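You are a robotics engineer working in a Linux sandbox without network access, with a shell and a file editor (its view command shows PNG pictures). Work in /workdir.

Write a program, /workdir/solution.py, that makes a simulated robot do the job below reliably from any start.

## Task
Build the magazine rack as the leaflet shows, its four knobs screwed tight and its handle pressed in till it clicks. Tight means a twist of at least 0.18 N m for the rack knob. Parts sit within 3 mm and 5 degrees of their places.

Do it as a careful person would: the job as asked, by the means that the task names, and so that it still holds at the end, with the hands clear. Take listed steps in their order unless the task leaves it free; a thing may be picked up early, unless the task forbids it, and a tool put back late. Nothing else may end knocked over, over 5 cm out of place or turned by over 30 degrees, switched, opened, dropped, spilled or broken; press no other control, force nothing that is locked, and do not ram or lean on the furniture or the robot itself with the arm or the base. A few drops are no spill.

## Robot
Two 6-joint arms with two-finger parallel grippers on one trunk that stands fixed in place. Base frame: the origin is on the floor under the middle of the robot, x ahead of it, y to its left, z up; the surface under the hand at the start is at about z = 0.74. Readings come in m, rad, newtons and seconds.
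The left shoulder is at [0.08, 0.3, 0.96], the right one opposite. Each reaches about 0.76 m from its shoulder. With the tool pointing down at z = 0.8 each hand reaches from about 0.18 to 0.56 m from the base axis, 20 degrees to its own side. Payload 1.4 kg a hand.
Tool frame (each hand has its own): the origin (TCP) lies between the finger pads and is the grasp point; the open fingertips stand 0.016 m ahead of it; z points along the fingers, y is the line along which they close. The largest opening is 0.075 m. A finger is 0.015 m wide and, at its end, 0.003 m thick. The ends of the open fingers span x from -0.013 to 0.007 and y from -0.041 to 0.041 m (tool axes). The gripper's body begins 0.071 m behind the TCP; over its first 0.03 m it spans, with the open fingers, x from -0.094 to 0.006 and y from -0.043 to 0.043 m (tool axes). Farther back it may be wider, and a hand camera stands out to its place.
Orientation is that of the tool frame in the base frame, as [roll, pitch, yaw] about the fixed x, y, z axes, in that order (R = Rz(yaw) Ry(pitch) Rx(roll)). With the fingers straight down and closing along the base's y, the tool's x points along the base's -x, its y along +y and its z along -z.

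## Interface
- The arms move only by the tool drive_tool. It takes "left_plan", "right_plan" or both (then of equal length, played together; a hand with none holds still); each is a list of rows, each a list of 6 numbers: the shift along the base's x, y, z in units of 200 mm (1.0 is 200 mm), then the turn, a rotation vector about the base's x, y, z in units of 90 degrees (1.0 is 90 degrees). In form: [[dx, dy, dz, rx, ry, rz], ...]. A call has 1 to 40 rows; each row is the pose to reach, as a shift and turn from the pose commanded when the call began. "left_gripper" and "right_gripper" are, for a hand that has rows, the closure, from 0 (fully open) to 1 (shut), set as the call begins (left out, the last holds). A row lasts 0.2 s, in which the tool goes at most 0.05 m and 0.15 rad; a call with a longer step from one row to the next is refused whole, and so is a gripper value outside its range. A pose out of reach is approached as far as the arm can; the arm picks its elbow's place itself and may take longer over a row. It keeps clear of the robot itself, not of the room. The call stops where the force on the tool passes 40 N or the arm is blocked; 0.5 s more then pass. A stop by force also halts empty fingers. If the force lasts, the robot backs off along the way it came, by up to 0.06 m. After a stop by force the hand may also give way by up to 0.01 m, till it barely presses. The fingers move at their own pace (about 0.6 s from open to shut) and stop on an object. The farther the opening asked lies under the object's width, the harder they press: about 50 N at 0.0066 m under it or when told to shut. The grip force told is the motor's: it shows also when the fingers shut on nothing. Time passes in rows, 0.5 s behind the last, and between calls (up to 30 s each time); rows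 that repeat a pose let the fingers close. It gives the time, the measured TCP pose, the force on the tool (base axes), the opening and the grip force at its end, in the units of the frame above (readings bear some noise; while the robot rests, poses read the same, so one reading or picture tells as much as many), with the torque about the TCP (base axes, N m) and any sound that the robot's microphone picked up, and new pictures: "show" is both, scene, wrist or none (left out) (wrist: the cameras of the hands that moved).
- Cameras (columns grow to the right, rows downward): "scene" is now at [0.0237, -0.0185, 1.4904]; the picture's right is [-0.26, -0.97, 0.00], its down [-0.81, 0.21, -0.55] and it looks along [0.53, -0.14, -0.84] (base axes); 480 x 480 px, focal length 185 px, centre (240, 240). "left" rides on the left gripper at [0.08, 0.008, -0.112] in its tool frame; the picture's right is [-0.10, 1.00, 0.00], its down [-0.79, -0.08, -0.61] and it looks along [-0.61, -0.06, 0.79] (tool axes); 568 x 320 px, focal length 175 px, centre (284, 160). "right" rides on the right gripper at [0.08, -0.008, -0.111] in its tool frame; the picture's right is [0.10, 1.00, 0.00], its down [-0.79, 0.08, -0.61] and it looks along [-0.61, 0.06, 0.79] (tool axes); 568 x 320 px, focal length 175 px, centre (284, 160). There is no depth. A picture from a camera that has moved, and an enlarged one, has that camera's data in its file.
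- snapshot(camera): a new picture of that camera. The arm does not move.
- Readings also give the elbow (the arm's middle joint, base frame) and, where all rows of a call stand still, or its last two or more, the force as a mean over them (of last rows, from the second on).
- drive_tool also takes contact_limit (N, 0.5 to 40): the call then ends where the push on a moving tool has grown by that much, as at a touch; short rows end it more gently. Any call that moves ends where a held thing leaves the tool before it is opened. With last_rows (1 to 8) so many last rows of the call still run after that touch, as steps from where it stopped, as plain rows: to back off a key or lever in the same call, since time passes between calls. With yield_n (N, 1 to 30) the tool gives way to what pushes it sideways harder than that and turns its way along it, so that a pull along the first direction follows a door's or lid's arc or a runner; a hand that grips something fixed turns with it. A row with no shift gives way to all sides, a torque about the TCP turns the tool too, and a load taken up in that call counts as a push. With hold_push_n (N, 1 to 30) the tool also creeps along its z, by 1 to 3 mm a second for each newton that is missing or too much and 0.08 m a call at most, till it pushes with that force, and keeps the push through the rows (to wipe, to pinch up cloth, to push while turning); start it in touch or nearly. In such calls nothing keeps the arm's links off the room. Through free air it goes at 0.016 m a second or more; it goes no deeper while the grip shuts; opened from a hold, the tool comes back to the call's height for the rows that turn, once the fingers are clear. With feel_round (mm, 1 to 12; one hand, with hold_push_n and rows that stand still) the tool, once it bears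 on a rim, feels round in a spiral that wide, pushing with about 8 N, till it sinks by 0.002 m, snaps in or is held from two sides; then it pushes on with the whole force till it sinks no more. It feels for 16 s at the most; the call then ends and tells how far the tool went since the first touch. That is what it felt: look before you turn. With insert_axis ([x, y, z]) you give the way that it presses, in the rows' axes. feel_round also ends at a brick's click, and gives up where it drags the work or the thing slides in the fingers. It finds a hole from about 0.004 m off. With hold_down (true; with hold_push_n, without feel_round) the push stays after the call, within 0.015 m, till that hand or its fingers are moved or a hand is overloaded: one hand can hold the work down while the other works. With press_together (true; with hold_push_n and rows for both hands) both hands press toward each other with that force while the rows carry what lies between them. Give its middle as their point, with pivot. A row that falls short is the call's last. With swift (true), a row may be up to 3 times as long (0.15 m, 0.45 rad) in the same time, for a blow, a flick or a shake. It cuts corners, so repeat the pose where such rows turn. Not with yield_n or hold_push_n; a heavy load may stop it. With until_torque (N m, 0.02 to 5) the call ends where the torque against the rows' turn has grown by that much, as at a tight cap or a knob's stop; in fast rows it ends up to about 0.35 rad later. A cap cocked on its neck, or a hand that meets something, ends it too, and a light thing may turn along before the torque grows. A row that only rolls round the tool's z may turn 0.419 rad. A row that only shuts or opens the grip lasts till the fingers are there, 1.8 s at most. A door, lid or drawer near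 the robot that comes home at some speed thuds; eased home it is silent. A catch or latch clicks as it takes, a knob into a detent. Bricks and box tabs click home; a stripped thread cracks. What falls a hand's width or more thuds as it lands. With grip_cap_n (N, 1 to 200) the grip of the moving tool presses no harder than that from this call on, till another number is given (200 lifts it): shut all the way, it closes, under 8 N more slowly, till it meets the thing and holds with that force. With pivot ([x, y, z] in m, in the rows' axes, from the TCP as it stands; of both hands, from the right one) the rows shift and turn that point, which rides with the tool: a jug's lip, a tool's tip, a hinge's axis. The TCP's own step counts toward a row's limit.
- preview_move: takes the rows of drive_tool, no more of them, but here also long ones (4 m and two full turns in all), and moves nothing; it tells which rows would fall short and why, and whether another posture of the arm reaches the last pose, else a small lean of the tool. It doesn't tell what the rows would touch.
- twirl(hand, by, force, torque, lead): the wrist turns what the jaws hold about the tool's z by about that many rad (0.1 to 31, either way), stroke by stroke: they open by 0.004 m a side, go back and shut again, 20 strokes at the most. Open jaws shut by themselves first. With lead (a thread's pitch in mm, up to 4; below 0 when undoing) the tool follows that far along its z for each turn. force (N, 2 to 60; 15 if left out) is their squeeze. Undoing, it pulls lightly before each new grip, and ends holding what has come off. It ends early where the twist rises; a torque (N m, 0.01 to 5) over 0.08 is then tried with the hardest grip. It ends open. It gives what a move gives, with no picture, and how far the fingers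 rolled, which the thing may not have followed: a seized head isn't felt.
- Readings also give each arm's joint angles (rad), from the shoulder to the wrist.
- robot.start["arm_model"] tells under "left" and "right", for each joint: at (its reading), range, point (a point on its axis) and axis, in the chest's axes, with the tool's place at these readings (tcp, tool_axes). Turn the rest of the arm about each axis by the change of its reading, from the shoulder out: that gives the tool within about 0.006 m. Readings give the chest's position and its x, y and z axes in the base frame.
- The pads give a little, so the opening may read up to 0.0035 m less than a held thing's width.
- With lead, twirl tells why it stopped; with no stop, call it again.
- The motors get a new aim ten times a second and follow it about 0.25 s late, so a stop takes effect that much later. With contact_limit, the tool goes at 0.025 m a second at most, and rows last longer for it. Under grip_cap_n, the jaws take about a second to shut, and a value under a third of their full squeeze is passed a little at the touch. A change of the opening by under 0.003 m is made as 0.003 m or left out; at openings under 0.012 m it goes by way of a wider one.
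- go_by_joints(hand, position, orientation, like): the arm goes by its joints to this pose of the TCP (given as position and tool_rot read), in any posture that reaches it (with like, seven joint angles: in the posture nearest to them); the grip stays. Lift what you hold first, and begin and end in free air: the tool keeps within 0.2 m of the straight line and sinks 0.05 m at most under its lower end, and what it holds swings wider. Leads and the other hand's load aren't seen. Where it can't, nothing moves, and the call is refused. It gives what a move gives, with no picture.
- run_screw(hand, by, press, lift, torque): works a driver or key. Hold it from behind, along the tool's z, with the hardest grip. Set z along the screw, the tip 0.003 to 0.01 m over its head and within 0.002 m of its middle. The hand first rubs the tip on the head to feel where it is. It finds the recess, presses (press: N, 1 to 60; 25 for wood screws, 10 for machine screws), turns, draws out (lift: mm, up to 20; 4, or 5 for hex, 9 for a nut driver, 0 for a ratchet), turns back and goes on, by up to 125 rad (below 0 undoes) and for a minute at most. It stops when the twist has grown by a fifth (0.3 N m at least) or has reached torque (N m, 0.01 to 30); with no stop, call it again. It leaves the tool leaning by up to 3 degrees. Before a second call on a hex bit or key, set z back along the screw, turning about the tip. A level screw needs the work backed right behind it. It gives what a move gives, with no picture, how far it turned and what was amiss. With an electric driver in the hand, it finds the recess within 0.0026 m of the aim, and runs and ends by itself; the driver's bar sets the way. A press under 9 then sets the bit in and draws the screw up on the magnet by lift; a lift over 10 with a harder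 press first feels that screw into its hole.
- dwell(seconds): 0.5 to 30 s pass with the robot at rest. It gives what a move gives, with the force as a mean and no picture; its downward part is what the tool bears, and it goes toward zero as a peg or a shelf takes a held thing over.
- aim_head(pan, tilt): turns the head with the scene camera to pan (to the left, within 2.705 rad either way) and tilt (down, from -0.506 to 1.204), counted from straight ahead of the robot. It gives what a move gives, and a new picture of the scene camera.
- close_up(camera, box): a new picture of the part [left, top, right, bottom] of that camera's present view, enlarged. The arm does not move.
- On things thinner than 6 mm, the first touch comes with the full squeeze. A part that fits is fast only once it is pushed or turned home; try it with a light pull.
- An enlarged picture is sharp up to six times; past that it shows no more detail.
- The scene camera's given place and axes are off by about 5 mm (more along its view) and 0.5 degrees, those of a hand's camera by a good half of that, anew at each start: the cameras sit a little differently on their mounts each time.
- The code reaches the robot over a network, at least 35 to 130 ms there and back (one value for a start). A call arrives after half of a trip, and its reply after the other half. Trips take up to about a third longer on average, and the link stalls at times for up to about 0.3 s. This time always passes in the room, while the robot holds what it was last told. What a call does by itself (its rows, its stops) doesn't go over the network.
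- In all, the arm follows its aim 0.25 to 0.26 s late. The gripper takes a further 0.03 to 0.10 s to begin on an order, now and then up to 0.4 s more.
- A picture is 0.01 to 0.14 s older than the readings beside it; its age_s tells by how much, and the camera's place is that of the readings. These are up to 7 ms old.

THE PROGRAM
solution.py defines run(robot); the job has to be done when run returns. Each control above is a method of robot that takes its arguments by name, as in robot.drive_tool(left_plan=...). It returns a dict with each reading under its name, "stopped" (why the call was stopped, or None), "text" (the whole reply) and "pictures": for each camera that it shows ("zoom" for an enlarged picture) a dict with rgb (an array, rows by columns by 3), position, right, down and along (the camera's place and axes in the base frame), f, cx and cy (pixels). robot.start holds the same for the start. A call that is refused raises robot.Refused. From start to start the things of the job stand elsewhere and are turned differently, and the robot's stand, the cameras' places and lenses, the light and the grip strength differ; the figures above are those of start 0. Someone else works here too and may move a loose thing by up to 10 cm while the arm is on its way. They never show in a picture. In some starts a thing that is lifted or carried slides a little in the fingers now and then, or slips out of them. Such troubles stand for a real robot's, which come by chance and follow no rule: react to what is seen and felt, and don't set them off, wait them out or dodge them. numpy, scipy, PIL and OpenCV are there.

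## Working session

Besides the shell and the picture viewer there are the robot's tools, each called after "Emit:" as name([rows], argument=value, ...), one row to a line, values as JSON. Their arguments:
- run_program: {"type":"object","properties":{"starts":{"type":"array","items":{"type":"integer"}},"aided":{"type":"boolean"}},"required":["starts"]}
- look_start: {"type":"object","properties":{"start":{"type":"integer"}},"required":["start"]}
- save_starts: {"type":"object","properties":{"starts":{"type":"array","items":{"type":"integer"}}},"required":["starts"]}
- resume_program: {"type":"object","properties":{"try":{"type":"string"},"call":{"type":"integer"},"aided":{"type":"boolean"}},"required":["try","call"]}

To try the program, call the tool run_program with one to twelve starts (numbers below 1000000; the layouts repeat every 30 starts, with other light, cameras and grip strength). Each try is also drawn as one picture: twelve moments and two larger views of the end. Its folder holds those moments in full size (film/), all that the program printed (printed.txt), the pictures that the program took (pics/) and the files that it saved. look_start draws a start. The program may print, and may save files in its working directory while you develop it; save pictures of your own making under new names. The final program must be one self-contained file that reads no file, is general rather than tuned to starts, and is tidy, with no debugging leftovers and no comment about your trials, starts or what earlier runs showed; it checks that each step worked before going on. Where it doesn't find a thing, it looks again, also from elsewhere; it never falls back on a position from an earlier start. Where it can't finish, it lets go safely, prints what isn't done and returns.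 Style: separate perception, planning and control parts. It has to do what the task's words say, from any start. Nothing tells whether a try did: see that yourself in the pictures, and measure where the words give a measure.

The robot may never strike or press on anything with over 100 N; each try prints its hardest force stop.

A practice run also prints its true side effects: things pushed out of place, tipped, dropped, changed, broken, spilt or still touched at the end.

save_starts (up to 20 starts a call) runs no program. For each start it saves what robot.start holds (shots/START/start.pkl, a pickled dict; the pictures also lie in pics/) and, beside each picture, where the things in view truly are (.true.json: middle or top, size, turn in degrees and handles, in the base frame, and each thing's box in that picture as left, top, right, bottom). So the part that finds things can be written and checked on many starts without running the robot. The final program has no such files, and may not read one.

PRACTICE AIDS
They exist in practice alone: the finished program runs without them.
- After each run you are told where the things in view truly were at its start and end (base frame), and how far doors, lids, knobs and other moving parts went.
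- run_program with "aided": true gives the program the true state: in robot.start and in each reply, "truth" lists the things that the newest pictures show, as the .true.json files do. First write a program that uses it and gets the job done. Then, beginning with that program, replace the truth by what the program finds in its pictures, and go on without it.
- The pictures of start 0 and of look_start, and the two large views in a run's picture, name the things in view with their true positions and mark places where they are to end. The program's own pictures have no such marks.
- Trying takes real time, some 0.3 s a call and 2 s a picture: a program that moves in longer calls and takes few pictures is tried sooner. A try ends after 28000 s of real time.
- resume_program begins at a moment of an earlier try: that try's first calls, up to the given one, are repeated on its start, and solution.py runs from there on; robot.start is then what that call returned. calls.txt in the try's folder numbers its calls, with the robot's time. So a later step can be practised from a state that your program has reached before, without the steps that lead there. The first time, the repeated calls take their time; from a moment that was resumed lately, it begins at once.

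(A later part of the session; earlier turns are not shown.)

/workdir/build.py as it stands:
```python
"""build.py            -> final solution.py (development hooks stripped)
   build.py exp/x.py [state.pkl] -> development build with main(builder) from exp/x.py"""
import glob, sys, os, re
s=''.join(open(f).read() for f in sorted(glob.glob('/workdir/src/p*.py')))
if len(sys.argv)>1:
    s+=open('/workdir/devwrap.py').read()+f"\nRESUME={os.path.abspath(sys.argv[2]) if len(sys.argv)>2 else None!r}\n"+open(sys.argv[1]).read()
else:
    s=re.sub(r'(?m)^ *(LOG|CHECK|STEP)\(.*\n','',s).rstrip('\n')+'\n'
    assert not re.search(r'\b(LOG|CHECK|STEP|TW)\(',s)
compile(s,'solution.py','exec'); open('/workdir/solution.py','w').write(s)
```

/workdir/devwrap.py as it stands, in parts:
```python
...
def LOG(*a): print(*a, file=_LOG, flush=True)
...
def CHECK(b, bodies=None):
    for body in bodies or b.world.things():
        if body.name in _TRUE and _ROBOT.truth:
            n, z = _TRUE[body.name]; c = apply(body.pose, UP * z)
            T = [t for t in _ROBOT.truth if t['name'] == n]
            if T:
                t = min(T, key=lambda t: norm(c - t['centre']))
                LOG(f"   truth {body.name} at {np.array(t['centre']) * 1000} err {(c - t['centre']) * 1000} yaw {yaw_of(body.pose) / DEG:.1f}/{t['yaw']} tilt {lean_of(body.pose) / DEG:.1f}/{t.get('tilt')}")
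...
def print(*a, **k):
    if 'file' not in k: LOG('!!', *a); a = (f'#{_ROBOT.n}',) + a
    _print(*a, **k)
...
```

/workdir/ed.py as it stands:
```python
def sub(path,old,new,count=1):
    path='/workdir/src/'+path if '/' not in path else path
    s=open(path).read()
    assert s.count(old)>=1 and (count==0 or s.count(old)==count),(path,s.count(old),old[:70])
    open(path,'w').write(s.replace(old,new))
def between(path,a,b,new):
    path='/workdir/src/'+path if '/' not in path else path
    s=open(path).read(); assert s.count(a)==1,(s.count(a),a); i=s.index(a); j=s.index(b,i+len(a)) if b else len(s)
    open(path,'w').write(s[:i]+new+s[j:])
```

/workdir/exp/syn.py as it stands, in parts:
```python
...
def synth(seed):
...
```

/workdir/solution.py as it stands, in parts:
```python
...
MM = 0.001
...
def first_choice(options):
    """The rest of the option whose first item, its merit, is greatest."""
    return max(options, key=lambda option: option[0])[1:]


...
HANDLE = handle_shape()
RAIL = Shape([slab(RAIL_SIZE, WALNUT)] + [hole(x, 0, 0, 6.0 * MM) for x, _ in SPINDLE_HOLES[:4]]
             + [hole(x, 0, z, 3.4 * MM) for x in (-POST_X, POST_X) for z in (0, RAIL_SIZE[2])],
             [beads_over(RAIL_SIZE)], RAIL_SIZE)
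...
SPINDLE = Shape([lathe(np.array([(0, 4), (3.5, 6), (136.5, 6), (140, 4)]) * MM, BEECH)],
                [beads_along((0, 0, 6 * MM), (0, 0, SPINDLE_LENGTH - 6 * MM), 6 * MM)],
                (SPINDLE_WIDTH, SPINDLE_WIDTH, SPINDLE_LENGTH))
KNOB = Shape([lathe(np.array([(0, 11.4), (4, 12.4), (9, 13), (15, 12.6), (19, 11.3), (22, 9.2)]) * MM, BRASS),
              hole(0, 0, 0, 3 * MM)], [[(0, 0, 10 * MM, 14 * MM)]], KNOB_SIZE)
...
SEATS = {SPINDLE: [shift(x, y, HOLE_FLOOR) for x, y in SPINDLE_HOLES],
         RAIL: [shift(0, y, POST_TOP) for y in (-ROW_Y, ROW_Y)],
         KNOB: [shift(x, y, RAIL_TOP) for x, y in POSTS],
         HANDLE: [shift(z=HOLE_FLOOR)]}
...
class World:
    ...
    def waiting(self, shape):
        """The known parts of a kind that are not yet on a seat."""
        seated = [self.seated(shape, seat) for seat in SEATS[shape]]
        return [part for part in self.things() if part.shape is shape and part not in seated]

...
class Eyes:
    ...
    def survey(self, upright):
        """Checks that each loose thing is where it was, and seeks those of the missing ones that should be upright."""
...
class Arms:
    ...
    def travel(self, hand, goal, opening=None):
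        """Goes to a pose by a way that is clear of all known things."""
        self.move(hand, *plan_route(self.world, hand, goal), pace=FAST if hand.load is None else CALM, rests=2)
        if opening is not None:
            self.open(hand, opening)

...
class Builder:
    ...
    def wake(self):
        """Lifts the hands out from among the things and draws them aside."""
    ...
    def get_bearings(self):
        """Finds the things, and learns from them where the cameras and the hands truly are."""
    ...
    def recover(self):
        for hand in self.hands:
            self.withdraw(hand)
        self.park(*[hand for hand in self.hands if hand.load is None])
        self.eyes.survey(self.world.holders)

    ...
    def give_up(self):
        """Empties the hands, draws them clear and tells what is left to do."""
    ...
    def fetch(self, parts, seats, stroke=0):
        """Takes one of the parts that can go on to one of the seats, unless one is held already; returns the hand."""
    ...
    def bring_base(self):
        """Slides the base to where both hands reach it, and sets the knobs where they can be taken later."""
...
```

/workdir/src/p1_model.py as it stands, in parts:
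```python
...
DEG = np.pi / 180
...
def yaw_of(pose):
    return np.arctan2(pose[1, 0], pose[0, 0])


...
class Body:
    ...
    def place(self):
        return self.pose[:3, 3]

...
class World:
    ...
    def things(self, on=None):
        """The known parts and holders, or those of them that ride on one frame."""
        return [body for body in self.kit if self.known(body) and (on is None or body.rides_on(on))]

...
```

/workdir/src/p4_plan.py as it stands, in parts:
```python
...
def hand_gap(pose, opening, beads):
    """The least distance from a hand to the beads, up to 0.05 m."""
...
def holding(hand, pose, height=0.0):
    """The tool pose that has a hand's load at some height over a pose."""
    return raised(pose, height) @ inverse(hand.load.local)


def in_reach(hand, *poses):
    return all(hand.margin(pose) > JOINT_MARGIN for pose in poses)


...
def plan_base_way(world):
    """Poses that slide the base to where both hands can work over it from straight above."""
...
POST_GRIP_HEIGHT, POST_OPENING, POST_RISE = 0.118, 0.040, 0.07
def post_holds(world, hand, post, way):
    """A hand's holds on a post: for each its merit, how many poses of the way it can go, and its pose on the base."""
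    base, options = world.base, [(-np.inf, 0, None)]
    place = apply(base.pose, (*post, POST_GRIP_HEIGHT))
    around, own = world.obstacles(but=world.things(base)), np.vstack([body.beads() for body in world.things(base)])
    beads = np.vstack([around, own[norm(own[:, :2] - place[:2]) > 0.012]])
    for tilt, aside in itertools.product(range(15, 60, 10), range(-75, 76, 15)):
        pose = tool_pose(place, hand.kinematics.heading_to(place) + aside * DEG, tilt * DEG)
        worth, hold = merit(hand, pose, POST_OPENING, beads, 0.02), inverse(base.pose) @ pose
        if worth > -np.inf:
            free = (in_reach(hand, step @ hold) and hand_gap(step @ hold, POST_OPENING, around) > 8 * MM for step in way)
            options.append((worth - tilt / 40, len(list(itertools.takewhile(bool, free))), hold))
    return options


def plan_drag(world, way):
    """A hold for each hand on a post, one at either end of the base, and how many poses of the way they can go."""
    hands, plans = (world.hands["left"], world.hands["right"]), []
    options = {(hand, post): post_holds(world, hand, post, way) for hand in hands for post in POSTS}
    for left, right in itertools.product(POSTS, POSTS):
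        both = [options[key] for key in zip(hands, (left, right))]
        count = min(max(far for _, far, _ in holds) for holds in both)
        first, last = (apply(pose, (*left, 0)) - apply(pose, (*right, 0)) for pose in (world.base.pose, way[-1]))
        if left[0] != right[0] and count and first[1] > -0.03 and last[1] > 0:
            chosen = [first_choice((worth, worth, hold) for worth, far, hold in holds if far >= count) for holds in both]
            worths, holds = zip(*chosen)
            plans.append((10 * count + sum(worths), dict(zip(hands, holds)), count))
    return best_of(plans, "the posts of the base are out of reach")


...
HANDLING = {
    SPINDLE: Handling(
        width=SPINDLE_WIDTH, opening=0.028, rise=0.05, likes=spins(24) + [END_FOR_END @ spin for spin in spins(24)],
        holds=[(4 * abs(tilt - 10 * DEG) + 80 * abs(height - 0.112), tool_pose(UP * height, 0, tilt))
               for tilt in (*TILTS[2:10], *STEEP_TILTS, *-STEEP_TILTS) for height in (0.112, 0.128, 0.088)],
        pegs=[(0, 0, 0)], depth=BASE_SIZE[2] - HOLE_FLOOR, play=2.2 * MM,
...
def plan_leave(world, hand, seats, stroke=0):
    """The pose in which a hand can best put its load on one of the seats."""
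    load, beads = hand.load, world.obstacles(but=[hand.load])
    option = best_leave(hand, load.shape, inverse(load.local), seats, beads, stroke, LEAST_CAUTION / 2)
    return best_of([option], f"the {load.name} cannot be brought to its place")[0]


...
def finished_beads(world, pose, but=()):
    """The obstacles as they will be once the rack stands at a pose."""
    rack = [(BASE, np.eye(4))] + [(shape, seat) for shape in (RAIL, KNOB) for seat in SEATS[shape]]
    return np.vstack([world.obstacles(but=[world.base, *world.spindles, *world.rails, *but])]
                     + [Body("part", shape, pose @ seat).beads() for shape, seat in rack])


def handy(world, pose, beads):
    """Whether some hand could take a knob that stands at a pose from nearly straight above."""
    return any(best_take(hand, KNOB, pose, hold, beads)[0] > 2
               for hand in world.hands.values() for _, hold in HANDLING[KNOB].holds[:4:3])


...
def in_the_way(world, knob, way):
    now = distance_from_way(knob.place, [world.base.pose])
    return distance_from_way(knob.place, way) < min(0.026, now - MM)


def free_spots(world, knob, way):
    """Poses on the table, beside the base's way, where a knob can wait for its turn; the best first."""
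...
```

```bash
cd /workdir && cat > /tmp/e.py <<'EOF'
import sys; sys.path.insert(0,'/workdir')
from ed import *
sub('p4_plan.py',"""            free = (in_reach(hand, step @ hold) and hand_gap(step @ hold, POST_OPENING, around) > 8 * MM for step in way)
""","""            path = (step @ hold for step in way)
            free = (in_reach(hand, step) and hand_gap(step, POST_OPENING, around) > 8 * MM for step in path)
""")
sub('p4_plan.py',"""            chosen = [first_choice((worth, worth, hold) for worth, far, hold in holds if far >= count) for holds in both]
            worths, holds = zip(*chosen)
""","""            lasting = [[(worth, worth, hold) for worth, far, hold in holds if far >= count] for holds in both]
            worths, holds = zip(*map(first_choice, lasting))
""")
EOF
./py /tmp/e.py
cat > exp/pb.py <<'EOF'
def main(b):
    b.wake(); b.get_bearings(); b.preparations=b.preparations[2:]; w=b.world
    b.bring_base(); b.preparations=[]
    for shape in (SPINDLE,RAIL,KNOB,HANDLE):
        try:
            hand=b.fetch(w.waiting(shape),[w.base.pose@SEATS[shape][0]])
            load=hand.load
            pose=plan_leave(w,hand,[w.base.pose@SEATS[shape][0]])
            b.arms.travel(hand,holding(hand,pose,HANDLING[shape].depth+.02))
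            LOG('== giving up with',load.name)
            b.give_up(); b.eyes.survey(w.holders); CHECK(b,[load])
        except Trouble as t:
            LOG('!!',t); b.recover()
EOF
./py build.py exp/pb.py && awk 'length>120' solution.py | head -3 | cut -c1-60
```

```text
            LOG('   offsets', 1000 * peg_offsets(load, base.
        LOG('   height', round((knob.local[2, 3] - RAIL_TOP)
    def __init__(s, r, n=0): s.r, s.n, s.start, s.Refused, s
```

Emit:
run_program(starts=[94,105,36,47], aided=true)

```text
start 94: the program ran to its end; ended at 394 s after 233 calls; force stops 0; side effects: none; picture: runs/027_start94/film.png
truly, at the start (base frame, m): magazine rack base middle [0.564, 0.092, 0.823], turned 17.0 degrees; spindle middle [0.431, 0.412, 0.817], turned -67.0 degrees; spindle middle [0.45, 0.368, 0.817], turned -67.0 degrees; spindle middle [0.469, 0.324, 0.817], turned -67.0 degrees; spindle middle [0.488, 0.28, 0.817], turned -67.0 degrees; spindle middle [0.486, 0.436, 0.817], turned -67.0 degrees; spindle middle [0.505, 0.392, 0.817], turned -67.0 degrees; spindle middle [0.524, 0.348, 0.817], turned -67.0 degrees; spindle middle [0.543, 0.304, 0.817], turned -67.0 degrees; rack rail middle [0.561, -0.159, 0.75], turned -10.0 degrees; rack rail middle [0.565, -0.242, 0.75], turned -2.0 degrees; rack knob middle [0.61, 0.289, 0.751], turned -93.0 degrees; rack knob middle [0.359, 0.356, 0.751], turned 88.0 degrees; rack knob middle [0.542, -0.088, 0.751], turned -89.0 degrees; rack knob middle [0.4, -0.086, 0.751], turned -68.0 degrees; rack handle middle [0.492, -0.347, 0.862], turned 16.0 degrees
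truly, at the end (base frame, m): magazine rack base middle [0.425, 0.057, 0.823], turned 87.0 degrees; spindle middle [0.431, 0.412, 0.817], turned -67.0 degrees; spindle middle [0.45, 0.368, 0.817], turned -67.0 degrees; spindle middle [0.469, 0.324, 0.817], turned -67.0 degrees; spindle middle [0.488, 0.28, 0.817], turned -66.0 degrees; spindle middle [0.486, 0.436, 0.817], turned -67.0 degrees; spindle middle [0.505, 0.392, 0.817], turned -67.0 degrees; spindle middle [0.524, 0.348, 0.817], turned -67.0 degrees; spindle middle [0.543, 0.304, 0.817], turned -67.0 degrees; rack rail middle [0.561, -0.159, 0.75], turned -10.0 degrees; rack rail middle [0.565, -0.242, 0.75], turned -2.0 degrees; rack knob middle [0.402, 0.494, 0.751], turned -123.0 degrees; rack knob middle [0.359, 0.356, 0.751], turned 88.0 degrees; rack knob middle [0.395, -0.464, 0.751], turned 106.0 degrees; rack knob middle [0.47, -0.447, 0.751], turned -40.0 degrees; rack handle middle [0.492, -0.346, 0.862], turned 16.0 degrees
#149 Not done: set a spindle (8 times)
#149 Not done: set a rail (2 times)
#149 Not done: screw a knob tight (4 times)
#149 Not done: press in the handle
#149 Not done: check the rack
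#178 Not done: set a spindle (8 times)
#178 Not done: set a rail (2 times)
#178 Not done: screw a knob tight (4 times)
#178 Not done: press in the handle
#178 Not done: check the rack
#205 Not done: set a spindle (8 times)
#205 Not done: set a rail (2 times)
#205 Not done: screw a knob tight (4 times)
#205 Not done: press in the handle
#205 Not done: check the rack
#230 Not done: set a spindle (8 times)
#230 Not done: set a rail (2 times)
#230 Not done: screw a knob tight (4 times)
#230 Not done: press in the handle
#230 Not done: check the rack

start 105: the program ran to its end; ended at 95 s after 55 calls; force stops 0; side effects: none; picture: runs/027_start105/film.png
truly, at the start (base frame, m): magazine rack base middle [0.529, 0.069, 0.823], turned 172.0 degrees; spindle middle [0.408, 0.41, 0.817], turned -87.0 degrees; spindle middle [0.411, 0.362, 0.817], turned -87.0 degrees; spindle middle [0.414, 0.315, 0.817], turned -87.0 degrees; spindle middle [0.416, 0.267, 0.817], turned -87.0 degrees; spindle middle [0.468, 0.414, 0.817], turned -87.0 degrees; spindle middle [0.471, 0.366, 0.817], turned -87.0 degrees; spindle middle [0.473, 0.318, 0.817], turned -87.0 degrees; spindle middle [0.476, 0.27, 0.817], turned -87.0 degrees; rack rail middle [0.46, -0.221, 0.75], turned 0.0 degrees; rack rail middle [0.482, -0.271, 0.75], turned -3.0 degrees; rack knob middle [0.325, 0.31, 0.751], turned 95.0 degrees; rack knob middle [0.327, 0.211, 0.751], turned 5.0 degrees; rack knob middle [0.523, -0.07, 0.751], turned 174.0 degrees; rack knob middle [0.598, -0.098, 0.751], turned -20.0 degrees; rack handle middle [0.457, -0.37, 0.862], turned -11.0 degrees
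truly, at the end (base frame, m): magazine rack base middle [0.529, 0.069, 0.823], turned 172.0 degrees; spindle middle [0.408, 0.41, 0.817], turned -87.0 degrees; spindle middle [0.411, 0.362, 0.817], turned -87.0 degrees; spindle middle [0.414, 0.315, 0.817], turned -87.0 degrees; spindle middle [0.416, 0.267, 0.817], turned -87.0 degrees; spindle middle [0.468, 0.414, 0.817], turned -87.0 degrees; spindle middle [0.471, 0.366, 0.817], turned -87.0 degrees; spindle middle [0.473, 0.318, 0.817], turned -87.0 degrees; spindle middle [0.476, 0.27, 0.817], turned -87.0 degrees; rack rail middle [0.46, -0.221, 0.75], turned 0.0 degrees; rack rail middle [0.482, -0.271, 0.75], turned -3.0 degrees; rack knob middle [0.325, 0.31, 0.751], turned 95.0 degrees; rack knob middle [0.327, 0.211, 0.751], turned 5.0 degrees; rack knob middle [0.444, -0.124, 0.751], turned -178.0 degrees; rack knob middle [0.355, -0.446, 0.751], turned -49.0 degrees; rack handle middle [0.457, -0.37, 0.862], turned -11.0 degrees
#55  body)
    ~~~~~~~~~~~~~~~^^^^^^^^^^^^
  File "solution.py", line 1185, in watch
    raise Trouble(f"the {body.name} is no longer where it was")
<run_path>.Trouble: the knob is no longer where it was

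start 36: the program ran to its end; ended at 313 s after 195 calls; force stops 0; side effects: none; picture: runs/027_start36/film.png
truly, at the start (base frame, m): magazine rack base middle [0.483, 0.046, 0.823], turned -69.0 degrees; spindle middle [0.399, 0.438, 0.817], turned -76.0 degrees; spindle middle [0.411, 0.391, 0.817], turned -76.0 degrees; spindle middle [0.423, 0.345, 0.817], turned -76.0 degrees; spindle middle [0.435, 0.298, 0.817], turned -76.0 degrees; spindle middle [0.457, 0.453, 0.817], turned -76.0 degrees; spindle middle [0.469, 0.406, 0.817], turned -76.0 degrees; spindle middle [0.481, 0.36, 0.817], turned -76.0 degrees; spindle middle [0.493, 0.313, 0.817], turned -76.0 degrees; rack rail middle [0.413, -0.166, 0.75], turned -3.0 degrees; rack rail middle [0.453, -0.219, 0.75], turned 0.0 degrees; rack knob middle [0.299, 0.282, 0.751], turned -142.0 degrees; rack knob middle [0.284, 0.346, 0.751], turned 125.0 degrees; rack knob middle [0.313, -0.018, 0.751], turned 19.0 degrees; rack knob middle [0.285, 0.181, 0.751], turned 101.0 degrees; rack handle middle [0.459, -0.345, 0.861], turned 27.0 degrees
truly, at the end (base frame, m): magazine rack base middle [0.336, 0.048, 0.823], turned -90.0 degrees; spindle middle [0.399, 0.438, 0.817], turned -76.0 degrees; spindle middle [0.411, 0.391, 0.817], turned -76.0 degrees; spindle middle [0.423, 0.345, 0.817], turned -76.0 degrees; spindle middle [0.435, 0.299, 0.817], turned -76.0 degrees; spindle middle [0.457, 0.453, 0.817], turned -76.0 degrees; spindle middle [0.469, 0.406, 0.817], turned -76.0 degrees; spindle middle [0.481, 0.36, 0.817], turned -76.0 degrees; spindle middle [0.493, 0.313, 0.817], turned -76.0 degrees; rack rail middle [0.414, -0.166, 0.75], turned -3.0 degrees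; rack rail middle [0.453, -0.219, 0.75], turned 0.0 degrees; rack knob middle [0.299, 0.282, 0.751], turned -142.0 degrees; rack knob middle [0.284, 0.346, 0.751], turned 125.0 degrees; rack knob middle [0.329, -0.487, 0.751], turned -56.0 degrees; rack knob middle [0.331, -0.296, 0.751], turned 42.0 degrees; rack handle middle [0.459, -0.345, 0.861], turned 27.0 degrees
#121 Not done: set a spindle (8 times)
#121 Not done: set a rail (2 times)
#121 Not done: screw a knob tight (4 times)
#121 Not done: press in the handle
#121 Not done: check the rack
#146 Not done: set a spindle (8 times)
#146 Not done: set a rail (2 times)
#146 Not done: screw a knob tight (4 times)
#146 Not done: press in the handle
#146 Not done: check the rack
#168 Not done: set a spindle (8 times)
#168 Not done: set a rail (2 times)
#168 Not done: screw a knob tight (4 times)
#168 Not done: press in the handle
#168 Not done: check the rack
#193 Not done: set a spindle (8 times)
#193 Not done: set a rail (2 times)
#193 Not done: screw a knob tight (4 times)
#193 Not done: press in the handle
#193 Not done: check the rack

start 47: the program ran to its end; ended at 324 s after 193 calls; force stops 0; side effects: rack knob on the floor; picture: runs/027_start47/film.png
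truly, at the start (base frame, m): magazine rack base middle [0.535, -0.026, 0.823], turned -85.0 degrees; spindle middle [0.491, 0.424, 0.817], turned -113.0 degrees; spindle middle [0.472, 0.38, 0.817], turned -113.0 degrees; spindle middle [0.454, 0.336, 0.817], turned -113.0 degrees; spindle middle [0.435, 0.291, 0.817], turned -113.0 degrees; spindle middle [0.546, 0.4, 0.817], turned -113.0 degrees; spindle middle [0.528, 0.356, 0.817], turned -113.0 degrees; spindle middle [0.509, 0.312, 0.817], turned -113.0 degrees; spindle middle [0.49, 0.268, 0.817], turned -113.0 degrees; rack rail middle [0.504, -0.231, 0.75], turned 3.0 degrees; rack rail middle [0.495, -0.277, 0.75], turned 0.0 degrees; rack knob middle [0.539, 0.204, 0.751], turned 171.0 degrees; rack knob middle [0.343, 0.107, 0.751], turned -15.0 degrees; rack knob middle [0.413, 0.184, 0.751], turned 21.0 degrees; rack knob middle [0.38, -0.099, 0.751], turned -46.0 degrees; rack handle middle [0.443, -0.381, 0.861], turned -8.0 degrees
truly, at the end (base frame, m): magazine rack base middle [0.376, 0.001, 0.823], turned -88.0 degrees; spindle middle [0.491, 0.424, 0.817], turned -113.0 degrees; spindle middle [0.472, 0.38, 0.817], turned -113.0 degrees; spindle middle [0.454, 0.336, 0.817], turned -113.0 degrees; spindle middle [0.435, 0.291, 0.817], turned -113.0 degrees; spindle middle [0.546, 0.4, 0.817], turned -113.0 degrees; spindle middle [0.528, 0.356, 0.817], turned -113.0 degrees; spindle middle [0.509, 0.312, 0.817], turned -113.0 degrees; spindle middle [0.49, 0.267, 0.817], turned -113.0 degrees; rack rail middle [0.505, -0.231, 0.75], turned 3.0 degrees; rack rail middle [0.495, -0.277, 0.75], turned 0.0 degrees; rack knob middle [0.539, 0.204, 0.751], turned 171.0 degrees; rack knob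 middle [0.356, -0.54, 0.751], turned 151.0 degrees; rack knob middle [0.413, 0.184, 0.751], turned 21.0 degrees; rack handle middle [0.436, -0.483, 0.774], turned -8.0 degrees; handle holder middle [0.443, -0.381, 0.763], turned -8.0 degrees
#122 Not done: set a spindle (8 times)
#122 Not done: set a rail (2 times)
#122 Not done: screw a knob tight (4 times)
#122 Not done: press in the handle
#122 Not done: check the rack
#147 Not done: set a spindle (8 times)
#147 Not done: set a rail (2 times)
#147 Not done: screw a knob tight (4 times)
#147 Not done: press in the handle
#147 Not done: check the rack
#163 Trouble while letting go: the knob slipped out of the fingers.
#164 Not done: set a spindle (8 times)
#164 Not done: set a rail (2 times)
#164 Not done: screw a knob tight (4 times)
#164 Not done: press in the handle
#164 Not done: check the rack
#187 Not done: set a spindle (8 times)
#187 Not done: set a rail (2 times)
#187 Not done: screw a knob tight (4 times)
#187 Not done: press in the handle
#187 Not done: check the rack
```

```bash
cd /workdir && cat lg.sh; ./lg.sh 027_start47 150 193 230
```

```text
#!/bin/bash
# lg.sh RUN from to [width]
awk -v a="#$2 " -v b="$3" 'BEGIN{a=substr(a,2)+0} /^#[0-9]+ /{n=substr($1,2)+0} /^ *fits\//{split($1,x,"/");n=x[2]+0} n>=a&&n<=b' /workdir/runs/$1/log.txt | sed 's/  */ /g; s/\[ /[/g; s/ \]/]/g; s/\.\([] ]\)/\1/g; s/-0\([] ]\)/0\1/g'"; s/'//g" | cut -c1-${4:-200}
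#150 258s R 11r [148 41.3 -238.1 7 7.5 25] p[356 -458.6 798.8] F[-0.2 0.6 1.9] T[-0.01, 0.05, -0.02] w39.4 g0 
 fits/152 0.3s [(181, 201), (167, 183)] right hand[-0.6 1.8 -0.4 -0.5 0 0.1](0, 0) knob[0 0.1 0 0 0 0](42, 47)~0.82
#153 260s R 2r [-1 -1.9 -0.2 -0.5 0.4 0.1] p[355.5 -460.2 798.3] F[-3.3 1.1 0.3] T[0.01, 0.03, 0.02] w39.4 g0 
#154 261s R 4r [0 -0.6 -34.8 0 0.1 0] p[355.9 -460.9 764.1] F[0.4 0.4 2.5] T[0.0, 0.04, -0.02] w39.4 g0 
 fits/156 0.3s [(187, 200), (138, 150)] right hand[-0.2 0.9 -0.3 -0.3 0.1 0](0, 0) knob[-0.1 -0.1 0 0 0 0](47, 47)~0.90
#157 262s R 2r [-0.4 -0.7 -5.4 -0.2 0 0] p[355.8 -461.5 758.7] F[1.1 0.6 1.4] T[0.03, 0.02, -0.04] w39.4 g0 
#158 264s {right_gripper: 1.0} R 3r [0 0 0 0 0 0] p[355.5 -462.2 757.9] F[-2.8 2.1 1.7] T[-0.02, -0.07, 0.0] w25.7 g51 
#159 265s R 4r [0 -0.2 39.4 -0.1 0 -0.1] p[356 -462.1 795] F[1.3 -0.5 -3.7] T[-0.01, -0.06, 0.0] w25.7 g51 
#160 272s R 24r [98.5 216.4 195.6 -0.7 -4.4 33.1] p[452.6 -246.6 993.4] F[0.6 0.5 1.7] T[0.02, 0.05, -0.01] w25.7 g51 
#161 274s R 7r [-15.2 107.8 -48.5 -1.2 4.2 13.8] p[437.5 -139.9 944.3] F[0.6 0.3 0.5] T[-0.04, 0.04, 0.01] w25.7 g51 
== giving up with knob
#162 276s R 5r [-0.3 -0.8 50.2 0 0 0.1] p[438.1 -139.6 993.6] F[-6.2 -2.3 -3.9] T[0.01, -0.04, -0.01] w25.7 g51 
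#163 283s R 24r [-68.3 -330.2 -152.1 0.1 0.1 -47.1] p[369.6 -470.2 845.2] F[1.5 -1.3 0.9] T[0.05, 0.07, 0.0] w0.0 g39 STOP row 24 (right hand): the held thing left the tool; the commanded pose is now the measured one heard: thud
!! Trouble while letting go: the knob slipped out of the fingers.
#164 286s R 10r [-163.4 -31.7 189.8 -6.5 -7.7 -25] p[205 -501.9 1034.4] F[1.7 -1.2 0.9] T[-0.06, 0.03, -0.02] w0.0 g39 heard: thud, thud
!! Not done: set a spindle (8 times)
!! Not done: set a rail (2 times)
!! Not done: screw a knob tight (4 times)
!! Not done: press in the handle
!! Not done: check the rack
 fits/166 0.4s [(365, 385), (412, 446)] base[0 0.1 0 0 0 0](262, 276)~0.92 handle stand[-0.3 0.4 0 0 0 -0.1](181, 206)~0.86 spindle tray[-0.5 0.1 0 0 0 0](185, 190)~0.79 rail[0.7 0.2 0 0 0 0](43, 44)~0.87
 truth knob at [356 -540 751] err [15 68.2 87.7] yaw 0.1/151.0 tilt 0.3/0
#167 287s {right_gripper: 0.4} R 1r [0 0 0 0 0 0] p[205.2 -501.4 1034.7] F[1.8 -3 1.1] T[0.0, -0.04, 0.01] w45.4 g0 
#168 290s R 10r [239.3 120.2 -14.2 -5.1 -9.1 46.9] p[443.5 -380.4 1020.5] F[1.2 0.7 1.8] T[0.03, 0.11, -0.04] w45.4 g0 
 fits/170 0.3s [(421, 454), (142, 178)] right hand[0.7 0 -1.1 0 0 0.1](0, 0) handle stand[0 0 0 0 0 0](326, 376)~0.89
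#171 292s R 6r [1.3 1.1 -54.9 0.2 -0.1 0.3] p[446.1 -381.8 966.3] F[-0.5 0.7 1.5] T[0.0, 0.06, 0.02] w45.4 g0 
 fits/173 0.2s [(382, 414), (141, 164)] right hand[0.3 0.4 -0.8 -0.1 0 0.1](0, 0) handle stand[0 0.1 0 0 0 0](277, 326)~0.84
#174 294s R 2r [0 0.6 -5.5 0 0 0.1] p[446.2 -380.4 960.3] F[-0.3 -0.2 1.5] T[0.02, 0.02, -0.03] w45.4 g0 
#175 295s {right_gripper: 1.0} R 3r [0 0 0 0 0 0] p[446.5 -380.2 959.9] F[-4.7 0.3 0.1] T[-0.02, -0.1, -0.01] w21.3 g51 
#176 296s R 5r [0.7 -0.1 59.8 -0.1 0 0.1] p[445.7 -380.6 1018.8] F[-5.8 1.5 -4.8] T[-0.03, -0.06, -0.01] w21.3 g51 
#177 302s R 24r [-67.5 379 -20.5 2.3 -0.4 99.6] p[379 -3.4 999.2] F[0 0.8 -0.8] T[-0.03, 0.02, -0.04] w21.3 g51 
== giving up with handle
#178 304s R 2r [0.1 -1.1 17.1 0 0.2 -0.2] p[379.4 -4.2 1015.4] F[-5.7 -4.5 -4.3] T[0.0, -0.07, -0.04] w21.3 g51 
#179 309s R 24r [67.6 -376.6 4.1 -2.4 0 -99.4] p[443.3 -378.3 1018.6] F[4.5 -0.6 0.5] T[0.0, 0.07, 0.01] w21.3 g51 
 fits/180 0.1s [(103, 171)] right hand[0 0.4 0.6 -0.1 0 -0.1](16, 61)
#181 310s R 2r [0.7 -0.8 1.6 0.1 -0.4 -0.3] p[443.6 -378.6 1019.6] F[2.1 0 -1.8] T[-0.01, 0.03, 0.02] w21.3 g51 
#182 311s R 2r [1 -0.7 0.6 0 -0.2 -0.1] p[445.4 -380.1 1020.9] F[2 -0.6 0.2] T[-0.03, 0.09, 0.02] w21.3 g51 
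#183 314s {contact_limit: 15} R 16r [0.1 0 -62 0 -0.1 0] p[452.7 -384.1 997.8] F[-5.1 0.6 -2.4] T[-0.01, -0.14, 0.01] w21.3 g51 STOP row 11 (rig 
#184 315s R 1r [0 0 0 0 0 0] p[452.7 -384.1 997.8] F[-6.2 0.2 -2.3] T[-0.08, -0.15, -0.02] w21.3 g51 
#185 316s {right_gripper: 0.4} R 1r [0 0 0 0 0 0] p[452.5 -384.5 998] F[-1.3 0.3 -0.6] T[0.0, -0.01, 0.03] w45.2 g0 
#186 318s R 6r [0.1 -0.1 60.1 0 0 0] p[453.8 -384.1 1056.4] F[-6.5 0.9 -4.4] T[-0.06, -0.09, -0.01] w45.2 g0 
#187 321s R 10r [-245.8 -117.2 -21 7.8 10.9 -46.8] p[210.4 -501.6 1037.3] F[2 -1.6 1.3] T[-0.01, 0.01, 0.0] w45.2 g0 
!! Not done: set a spindle (8 times)
!! Not done: set a rail (2 times)
!! Not done: screw a knob tight (4 times)
!! Not done: press in the handle
!! Not done: check the rack
 fits/189 0.3s [(355, 383), (257, 445)] base[0 0.1 0 0 0 0](253, 275)~0.89 handle stand[0.4 0.4 0 0 0 -0.1](32, 206)~0.77 spindle tray[-0.3 0 0 0 0 0](183, 188)~0.72 rail[0.7 0.2 0 0 0 0](43, 44)~0.87
 fits/190 0.0s [(64, 71)] handle stand[2.5 -1.5 -3.6 0 0 -0.1](64, 71)~0.78
 fits/190b 0.1s [(65, 297)] handle[0 0 0 -0.9 0 0](1, 226)~0.01 handle stand[0.1 -0.1 -0.1 0 0 0](65, 297)~0.78
 fits/191 0.0s [(63, 70)] handle stand[4.9 -3.1 -3.7 0 0 -0.2](63, 70)~0.77
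 fits/191b 0.1s [(65, 303)] handle[0 0 0 1.9 0 0](2, 232)~0.02 handle stand[0.1 -0.1 -0.1 0 0 0](65, 303)~0.74
 fits/192 0.1s [(9, 73)] handle stand[-4.1 12.3 0.2 0 0 4.1](9, 73)~0.11
 fits/192b 0.1s [(25, 312)] handle[0 0 0 1.8 0 0](17, 238)~0.04 handle stand[-2.3 0.8 0.3 0 0 0.6](25, 312)~0.12
 fits/193 0.1s [(19, 66)] handle stand[3.2 -0.3 -3.7 0 0 1.8](19, 66)~0.09
 fits/193b 0.1s [(19, 293)] handle[0 0 0 -0.2 0 0](0, 228)~0.01 handle stand[0.3 0.1 -0.3 0 0 0.1](19, 293)~0.09
 truth handle at [436 -483 774] err [154 81.1 87.5] yaw -10.0/-8.0 tilt 0.0/103
real time {aim_head: (1, 2), drive_tool: (114, 294), close_upscene: (49, 52), close_upleft: (1, 1), snapshotleft: (6, 8), close_upright: (1, 1), snapshotright: (21, 18)} cpu 71 sim 320.7
```

View /workdir/runs/027_start47/film.png

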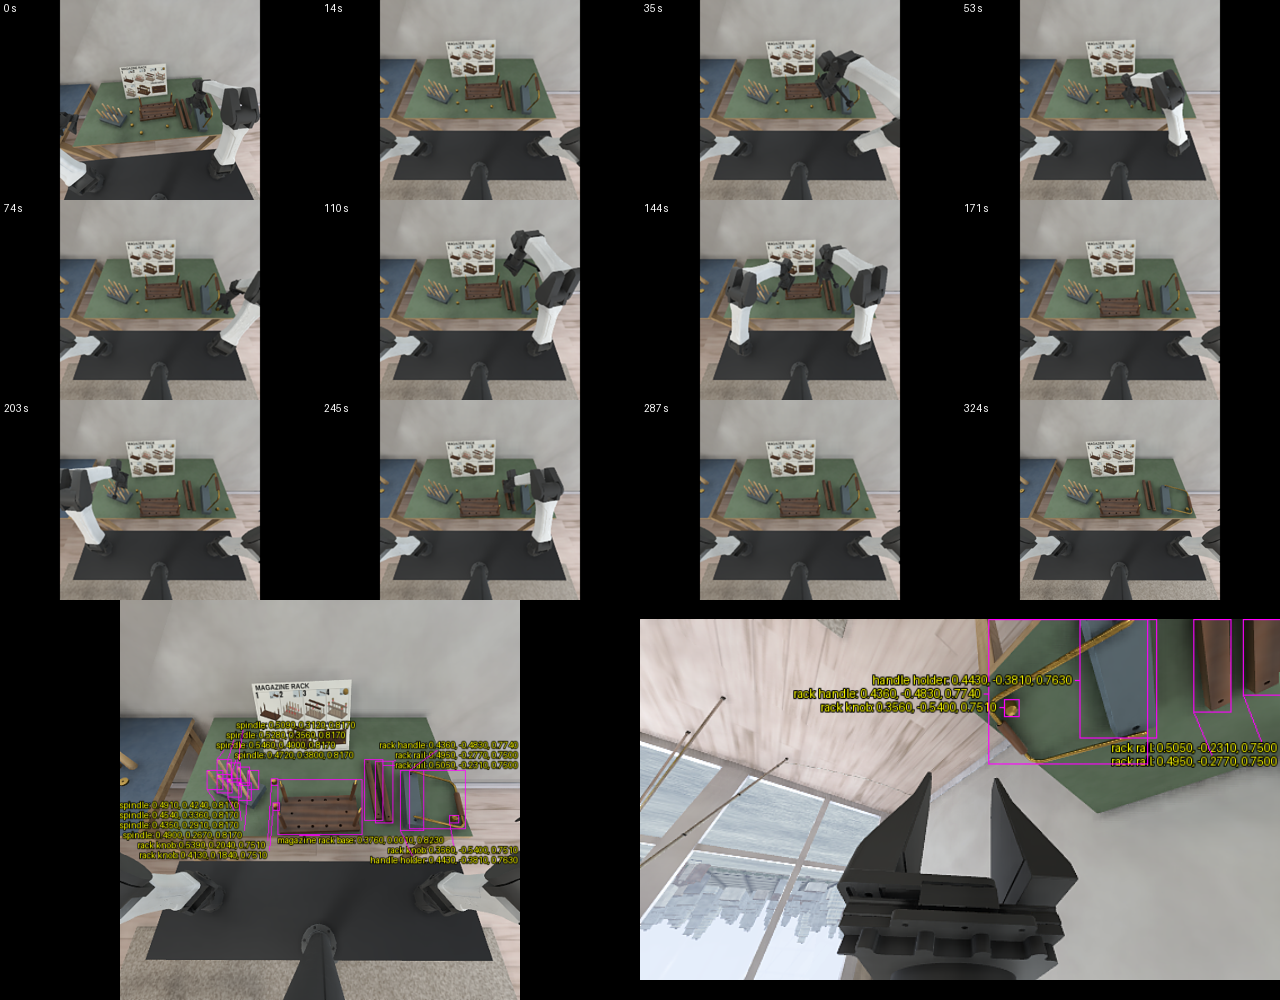

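```bash
cd /workdir && cat exp/a12.py; cat dev.py; grep -c . /tmp/s2.txt; grep '!!' /tmp/s2.txt | head; tail -5 /tmp/s2.txt; nproc; ls exp
```

```text
import sys; sys.path.insert(0,"exp"); from syn import *
tl=lambda a:f'{180-lean_of(a)/DEG:.0f}'
def carry(W,parts,seats,stroke=0,parent=None):
    h,p,a,op=plan_fetch(W,parts,seats,stroke)
    w,pose=best_leave(h,p.shape,inverse(p.pose)@a,seats,W.obstacles(but=[p]),stroke,.2); z=(inverse(p.pose)@a)[2,3]; x=(inverse(p.pose)@a)[0,3]
    p.put(pose,parent); return p,f' {h.side[0]}{tl(a)}'+(f'@{x*1000:.0f}' if abs(x)>.02 else "")+"!"*(op<HANDLING[p.shape].opening-1e-6)+(f"z{z*1000:.0f}" if p.shape is SPINDLE and abs(z-.112)>.002 else "")+(f"roll{a[2,1]:.1f}" if abs(a[2,1])>.05 else "")
for s in map(int,sys.argv[1:]) if sys.argv[1:] else range(20):
    W=synth(s);t=time.time();way=plan_base_way(W);g=way[-1];B=W.base
    out=f'{s} goal {g[:2,3].round(3)} {yaw_of(g)/DEG:.0f}'
    def moves(ks,way):
        o=''
        for k in ks:
            try: o+=carry(W,[k],free_spots(W,k,way))[1]
            except NoPlan: o+=' X'
        return o
    try:
        out+=moves([k for k in W.knobs if in_the_way(W,k,way)],way)
        while way:
            gr,n=plan_drag(W,way);out+=f' |drag{n}';B.put(way[n-1]);way=way[n:]
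        if yaw_of(B.pose)<0: B.put(B.pose@turn(z=np.pi))
        out+=moves([k for k in W.knobs if not handy(W,k.pose,finished_beads(W,B.pose,[k]))],[B.pose])
        for shape,n in ((SPINDLE,'sp'),(RAIL,'rail')):
            out+=' |'+n
            for seat in SEATS[shape]: out+=carry(W,sorted(W.waiting(shape),key=lambda p:norm(p.place-B.place)),[B.pose@seat],0,B)[1].replace('l','').replace('r','')
        out+=' |kn'
        for seat in SEATS[KNOB]:
            try: k,o=carry(W,W.waiting(KNOB),[B.pose@seat],FIRST_STROKE,B)
            except NoPlan:
                out+=' relay'+carry(W,W.waiting(KNOB),[B.pose@shift(sh*seat[0,3],y,RAIL_TOP) for sh in (.5,.25,0) for y in (ROW_Y,-ROW_Y)],0,B)[1]
                k,o=carry(W,W.waiting(KNOB),[B.pose@seat],FIRST_STROKE,B)
            h,st=plan_strokes(W,k); out+=o+f'/{h.side[0]}{tl(st[0])}x{len(st)}'
        out+=' |h'+carry(W,[W.handle],[B.pose@SEATS[HANDLE][0]],0,B)[1]
        h,a=plan_press(W); out+=f' press {h.side[0]}{tl(a)} {a[2,0]:.2f} {h.margin(a):.2f}'
    except Trouble as e: out+=' !!'+str(e)
    print(out,f'{time.time()-t:.0f}s',flush=True)
import glob, pickle, sys, time, os
import numpy as np
np.set_printoptions(suppress=True,precision=4,linewidth=170)
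for _f in sorted(glob.glob('/workdir/src/p*.py')): exec(compile(open(_f).read(),_f,'exec'))
def overlay(fit,scale=2):
    ims=[]
    for v in fit.views:
        im=cv2.resize(v.rgb.clip(0,255).astype(np.uint8),None,fx=scale,fy=scale,interpolation=cv2.INTER_CUBIC)
        for o in fit.outlines:
            if o.view is v:
                for p,m in zip(v.project(o.points())[0],o.matched):
                    cv2.circle(im,tuple(int(x) for x in (((p+.5)*scale-.5)*16).round()),16,(0,255,255) if m else (255,0,0),-1,cv2.LINE_AA,4)
        ims.append(im)
    return ims
def show(ims,out='pics/m1.png',cols=2,scale=1.):
    from mont import mont; from PIL import Image
    mont([Image.fromarray(i) for i in ims],out,cols,scale)
def tw(x): return np.r_[x[:3]*1000,np.degrees(x[3:])].round(2)
import json
_ROBOT=None
def LOAD(path):
    class U(pickle.Unpickler):
        def persistent_load(s,k): return globals()[k]
    return U(open(path,'rb')).load()
def PIC(f):
    j=json.load(open(f[:-4]+'.json')); j['rgb']=cv2.imread(f)[...,::-1]; return j
36
204 goal [0.366 0.   ] -90 r0 |drag11 X |sp 25 15 10 15 20 20 20 20 |rail 20 10 |kn r5/r0x11 l30/r0x11 l5/l0x11 !!no knob can be brought to its place 16s
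231 goal [0.42 0.  ] -90 r0 l0 |drag9 r25 |sp 35 25 20 15 15 10 15 20 |rail 35 10 |kn r10/r5x11 r0/r0x11 l10/l5x11 r40/l0x11 |h r35 press r30 -0.50 0.28 34s
232 goal [ 0.366 -0.016] -90 r0 r0 |drag20 |sp 25 20 10 15 15 10 10 15 |rail 15 10 |kn r5/r0x11 r0/r0x11 l5/l0x11 l0/l0x11 |h r45 press r25 -0.42 0.37 24s
233 goal [0.384 0.   ] -90 l0 r0 l0 |drag12 r40 |sp 25 20 10 15 15 20 20 25 |rail 25 10 |kn r5/r0x11 r0/r0x11 l5/l0x11 l0/l0x11 |h r45 press l25 -0.42 0.32 25s
234 goal [0.366 0.032] 90 l0 r0 |drag26 |sp 20 10 10 15 15 10 10 20 |rail 20 5 |kn r5/r0x11 l20/r0x11 l5/l0x11 l0/l0x11 |h r35 press l25 -0.42 0.37 25s
235 goal [0.378 0.   ] -90 l0 r0 r0 |drag14 |sp 25 20 10 15 15 10 10 15 |rail 20 5 |kn r5/r0x11 r0/r0x11 l5/l0x11 l0/l0x11 |h r50 press l25 -0.42 0.33 22s
2
a1.py
a10.py
a11.py
a12.py
a2.py
a3.py
a4.py
a5.py
a6.py
a7.py
a8.py
a9.py
all.py
b1.py
b2.py
cum.py
e.py
e1.py
e2.py
e3.py
g.py
hs.py
k1.py
k2.py
lib0.py
m1.py
m2.py
m3.py
m4.py
m5.py
m6.py
m7.py
old.py
pb.py
rails.py
sp1.py
syn.py
```

```bash
cd /workdir && grep -h -B3 "left the tool" runs/0{1,2}*/log.txt | grep "left the tool" | sed 's/  */ /g; s/F\[.*STOP//' | cut -c1-140; grep -l "left the tool" runs/0*/log.txt | tr '\n' ' '
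```

```text
#43 71s R 24r [ 180.3 -478.8 238.2 5.3 -9. -59.7] p[282.6 182.3 806.8]  row 1 (right hand): the held thing left the tool; the commanded pose
#42 67s R 9r [-85.9 56.7 -13.4 0.3 -1. -15.2] p[378. 207.1 786.4]  row 9 (right hand): the held thing left the tool; the commanded pose is n
#61 93s L 24r [ -3.3 288.4 -19.4 0. -0.9 104.7] p[392.4 45.4 805.6]  row 1 (left hand): the held thing left the tool; the commanded pose is 
#670 852s L 11r [ 77.7 -145. 137.4 0.8 -1.1 29.8] p[352.8 224.1 909.2]  row 4 (left hand): the held thing left the tool; the commanded pose 
#531 635s {'swift': True, 'grip_cap_n': 12, 'right_gripper': 1.0} R 12r [ 4.6 -0.7 -3.1 9.2 -1.7 -175.4] p[ 452. -127.1 917.7]  row 10 (righ
!! Trouble while trying to screw a knob tight: the right hand was stopped: stopped in row 10 (right hand): the held thing left the tool; the
#555 648s {'until_torque': 0.15} R 24r [ 4.6 -5.9 -0.3 2.8 2.7 -83.5] p[ 438.7 -122.7 920.4]  row 11 (right hand): the held thing left the t
#619 753s {'swift': True, 'grip_cap_n': 12, 'right_gripper': 1.0} R 12r [ 6.3 2. 3.4 1.4 9.5 -174.7] p[ 455.8 -179.4 918.2]  row 12 (right h
!! Trouble while trying to screw a knob tight: the right hand was stopped: stopped in row 12 (right hand): the held thing left the tool; the
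#648 797s {'swift': True, 'grip_cap_n': 12, 'right_gripper': 1.0} R 12r [ 5.5 -1. 4.9 0.8 9.9 -174.6] p[ 455.5 -178.8 919.5]  row 12 (right 
!! Trouble while trying to screw a knob tight: the right hand was stopped: stopped in row 12 (right hand): the held thing left the tool; the
#697 882s R 1r [-4.5 13.3 2. 4. 0.9 0.1] p[ 451.8 -191.9 918.9]  row 1 (right hand): the held thing left the tool; the commanded pose is now
!! Trouble while trying to screw a knob tight: the right hand was stopped: stopped in row 1 (right hand): the held thing left the tool; the 
#734 946s {'swift': True, 'grip_cap_n': 12, 'right_gripper': 1.0} R 12r [ 9.4 -7.4 1.6 2.8 5.5 -174.2] p[ 455.5 -191.3 916.6]  row 12 (right
!! Trouble while trying to screw a knob tight: the right hand was stopped: stopped in row 12 (right hand): the held thing left the tool; the
#792 1050s {'swift': True, 'grip_cap_n': 12, 'right_gripper': 1.0} R 12r [ 7.4 -5.3 3.6 0.9 7. -174. ] p[ 448.9 -207.2 917.8]  row 12 (right
!! Trouble while trying to screw a knob tight: the right hand was stopped: stopped in row 12 (right hand): the held thing left the tool; the
#398 469s R 18r [-74. 295. 131. 0.3 0.8 88.2] p[ 581.8 -150.2 864.6]  row 4 (right hand): the held thing left the tool; the commanded pose i
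#554 670s {'until_torque': 0.15} R 24r [ 4.7 -7.6 -2.9 6.9 -1.4 -82.1] p[ 391.1 -114.7 920.5]  row 11 (right hand): the held thing left the 
#415 446s R 24r [ 60.4 279.9 167. -1.6 0.8 135.6] p[ 320.9 -383. 931.9]  row 7 (right hand): the held thing left the tool; the commanded pos
#480 496s R 4r [ 0.3 -0.4 39.9 0. -0. -0.1] p[ 318.9 -297.2 797.8]  row 4 (right hand): the held thing left the tool; the commanded pose is 
#795 1007s L 12r [ -11.4 -194.7 138.2 -1.1 0.2 13.7] p[286.1 344.1 902.3]  row 4 (left hand): the held thing left the tool; the commanded po
#52 63s L 4r [ 0.4 -0.3 39.8 0.1 -0. -0.1] p[452.6 186.9 799.8]  row 4 (left hand): the held thing left the tool; the commanded pose is now 
#560 677s {'swift': True, 'grip_cap_n': 12, 'right_gripper': 1.0} R 12r [ 0.9 0.3 -1.7 5. -1.1 -175.9] p[ 403.6 -144.5 919.6]  row 12 (right
#594 703s {'swift': True, 'grip_cap_n': 12, 'right_gripper': 1.0} R 12r [ 5. -1.4 -2.6 9. -0.7 -175.8] p[ 451.7 -141.9 918.6]  row 12 (right
#581 693s {'swift': True, 'grip_cap_n': 12, 'right_gripper': 1.0} R 12r [ -3.3 -2.3 0.6 1.9 2.6 -176. ] p[ 432.9 -182. 916.9]  row 12 (right
#587 707s R 4r [ 0.1 -0. 39.8 -0.1 0. -0. ] p[ 343.3 -478. 795.4]  row 4 (right hand): the held thing left the tool; the commanded pose is n
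#163 283s R 24r [ -68.3 -330.2 -152.1 0.1 0.1 -47.1] p[ 369.6 -470.2 845.2]  row 24 (right hand): the held thing left the tool; the commande
runs/017_start6/log.txt runs/019_start11/log.txt runs/019_start12/log.txt runs/019_start13/log.txt runs/019_start15/log.txt runs/019_start4/log.txt runs/019_start5/log.txt runs/021_start16/log.txt runs/021_start6/log.txt runs/023_start63/log.txt runs/024_start35/log.txt runs/024_start43/log.txt runs/024_start46/log.txt runs/024_start66/log.txt runs/027_start47/log.txt 
```

```bash
cd /workdir && cat exp/syn.py; cat > /tmp/t.py <<'EOF'
import sys; sys.path.insert(0,"/workdir/exp"); from syn import *
W=synth(204)
for b in W.things():
    if b.parent is None: print(b.name,b.place[:2],round(yaw_of(b.pose)/DEG))
print(W.leaflet.place, W.table.place, W.table.shape.size)
way=plan_base_way(W)
for k in W.knobs: print(k.place[:2], in_the_way(W,k,way), handy(W,k.pose,finished_beads(W,way[-1],[k])), len(free_spots(W,k,way)))
EOF
./py /tmp/t.py
```

```text
from layouts import *
import copy
SEEN=[make(s) for s in range(20)]
def edge(b):
    f=footprint(b.pose,b.shape.size); return np.vstack([np.linspace(f[i],f[(i+1)%4],30) for i in range(4)]) if b.shape is not KNOB else apply(b.pose,[(.013*np.cos(a),.013*np.sin(a),0) for a in np.arange(12)*np.pi/6])
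def gap(a,b): return min(distance_beside(edge(a),b.pose,b.shape.size).min() if b.shape is not KNOB else 1,distance_beside(edge(b),a.pose,a.shape.size).min() if a.shape is not KNOB else 1,cdist(edge(a),edge(b)).min())
def loose(W): return [W.base,W.tray,*W.rails,W.stand,*W.knobs]
POSES=[[b.pose.copy() for b in loose(W)] for W in SEEN]
def synth(seed):
    r=np.random.default_rng(seed); W=make(int(r.integers(20))); L=loose(W)
    while True:
        for i,b in enumerate(L):
            for _ in range(60):
                p=POSES[r.integers(20)][i if i<5 else r.integers(5,9)]
                b.put(displaced(p,np.r_[r.normal(size=2)*(.012 if i<5 else .025),0,0,0,r.normal()*(2 if b.shape is RAIL else 5)*DEG]))
                if W.inset(edge(b)).min()>.01 and all(gap(b,o)>.019 for o in L[:i]) and gap_between(b.beads(),W.leaflet.beads())>.01: break
            else: break
        else: return W
if __name__=='__main__':
    print(sorted(round(min(gap(a,b) for a,b in itertools.combinations(loose(W),2))*1000) for W in SEEN),sorted(round(min(W.inset(edge(b)).min() for b in loose(W))*1000) for W in SEEN))
base [0.468  0.0769] -83
handle stand [ 0.4844 -0.4464] 38
spindle tray [0.5232 0.3701] -85
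rail [ 0.5461 -0.3097] 175
rail [ 0.5036 -0.2522] 0
knob [ 0.7067 -0.0289] 94
knob [0.3467 0.0708] -118
knob [0.3357 0.2579] -142
knob [0.5674 0.2173] 100
[0.6472 0.0049 0.74  ] [ 0.6245 -0.041   0.74  ] (1.1743101806640626, 0.6838583984375, 0.0)
[ 0.7067 -0.0289] False False 12
[0.3467 0.0708] True False 12
[0.3357 0.2579] False True 12
[0.5674 0.2173] False True 12
```

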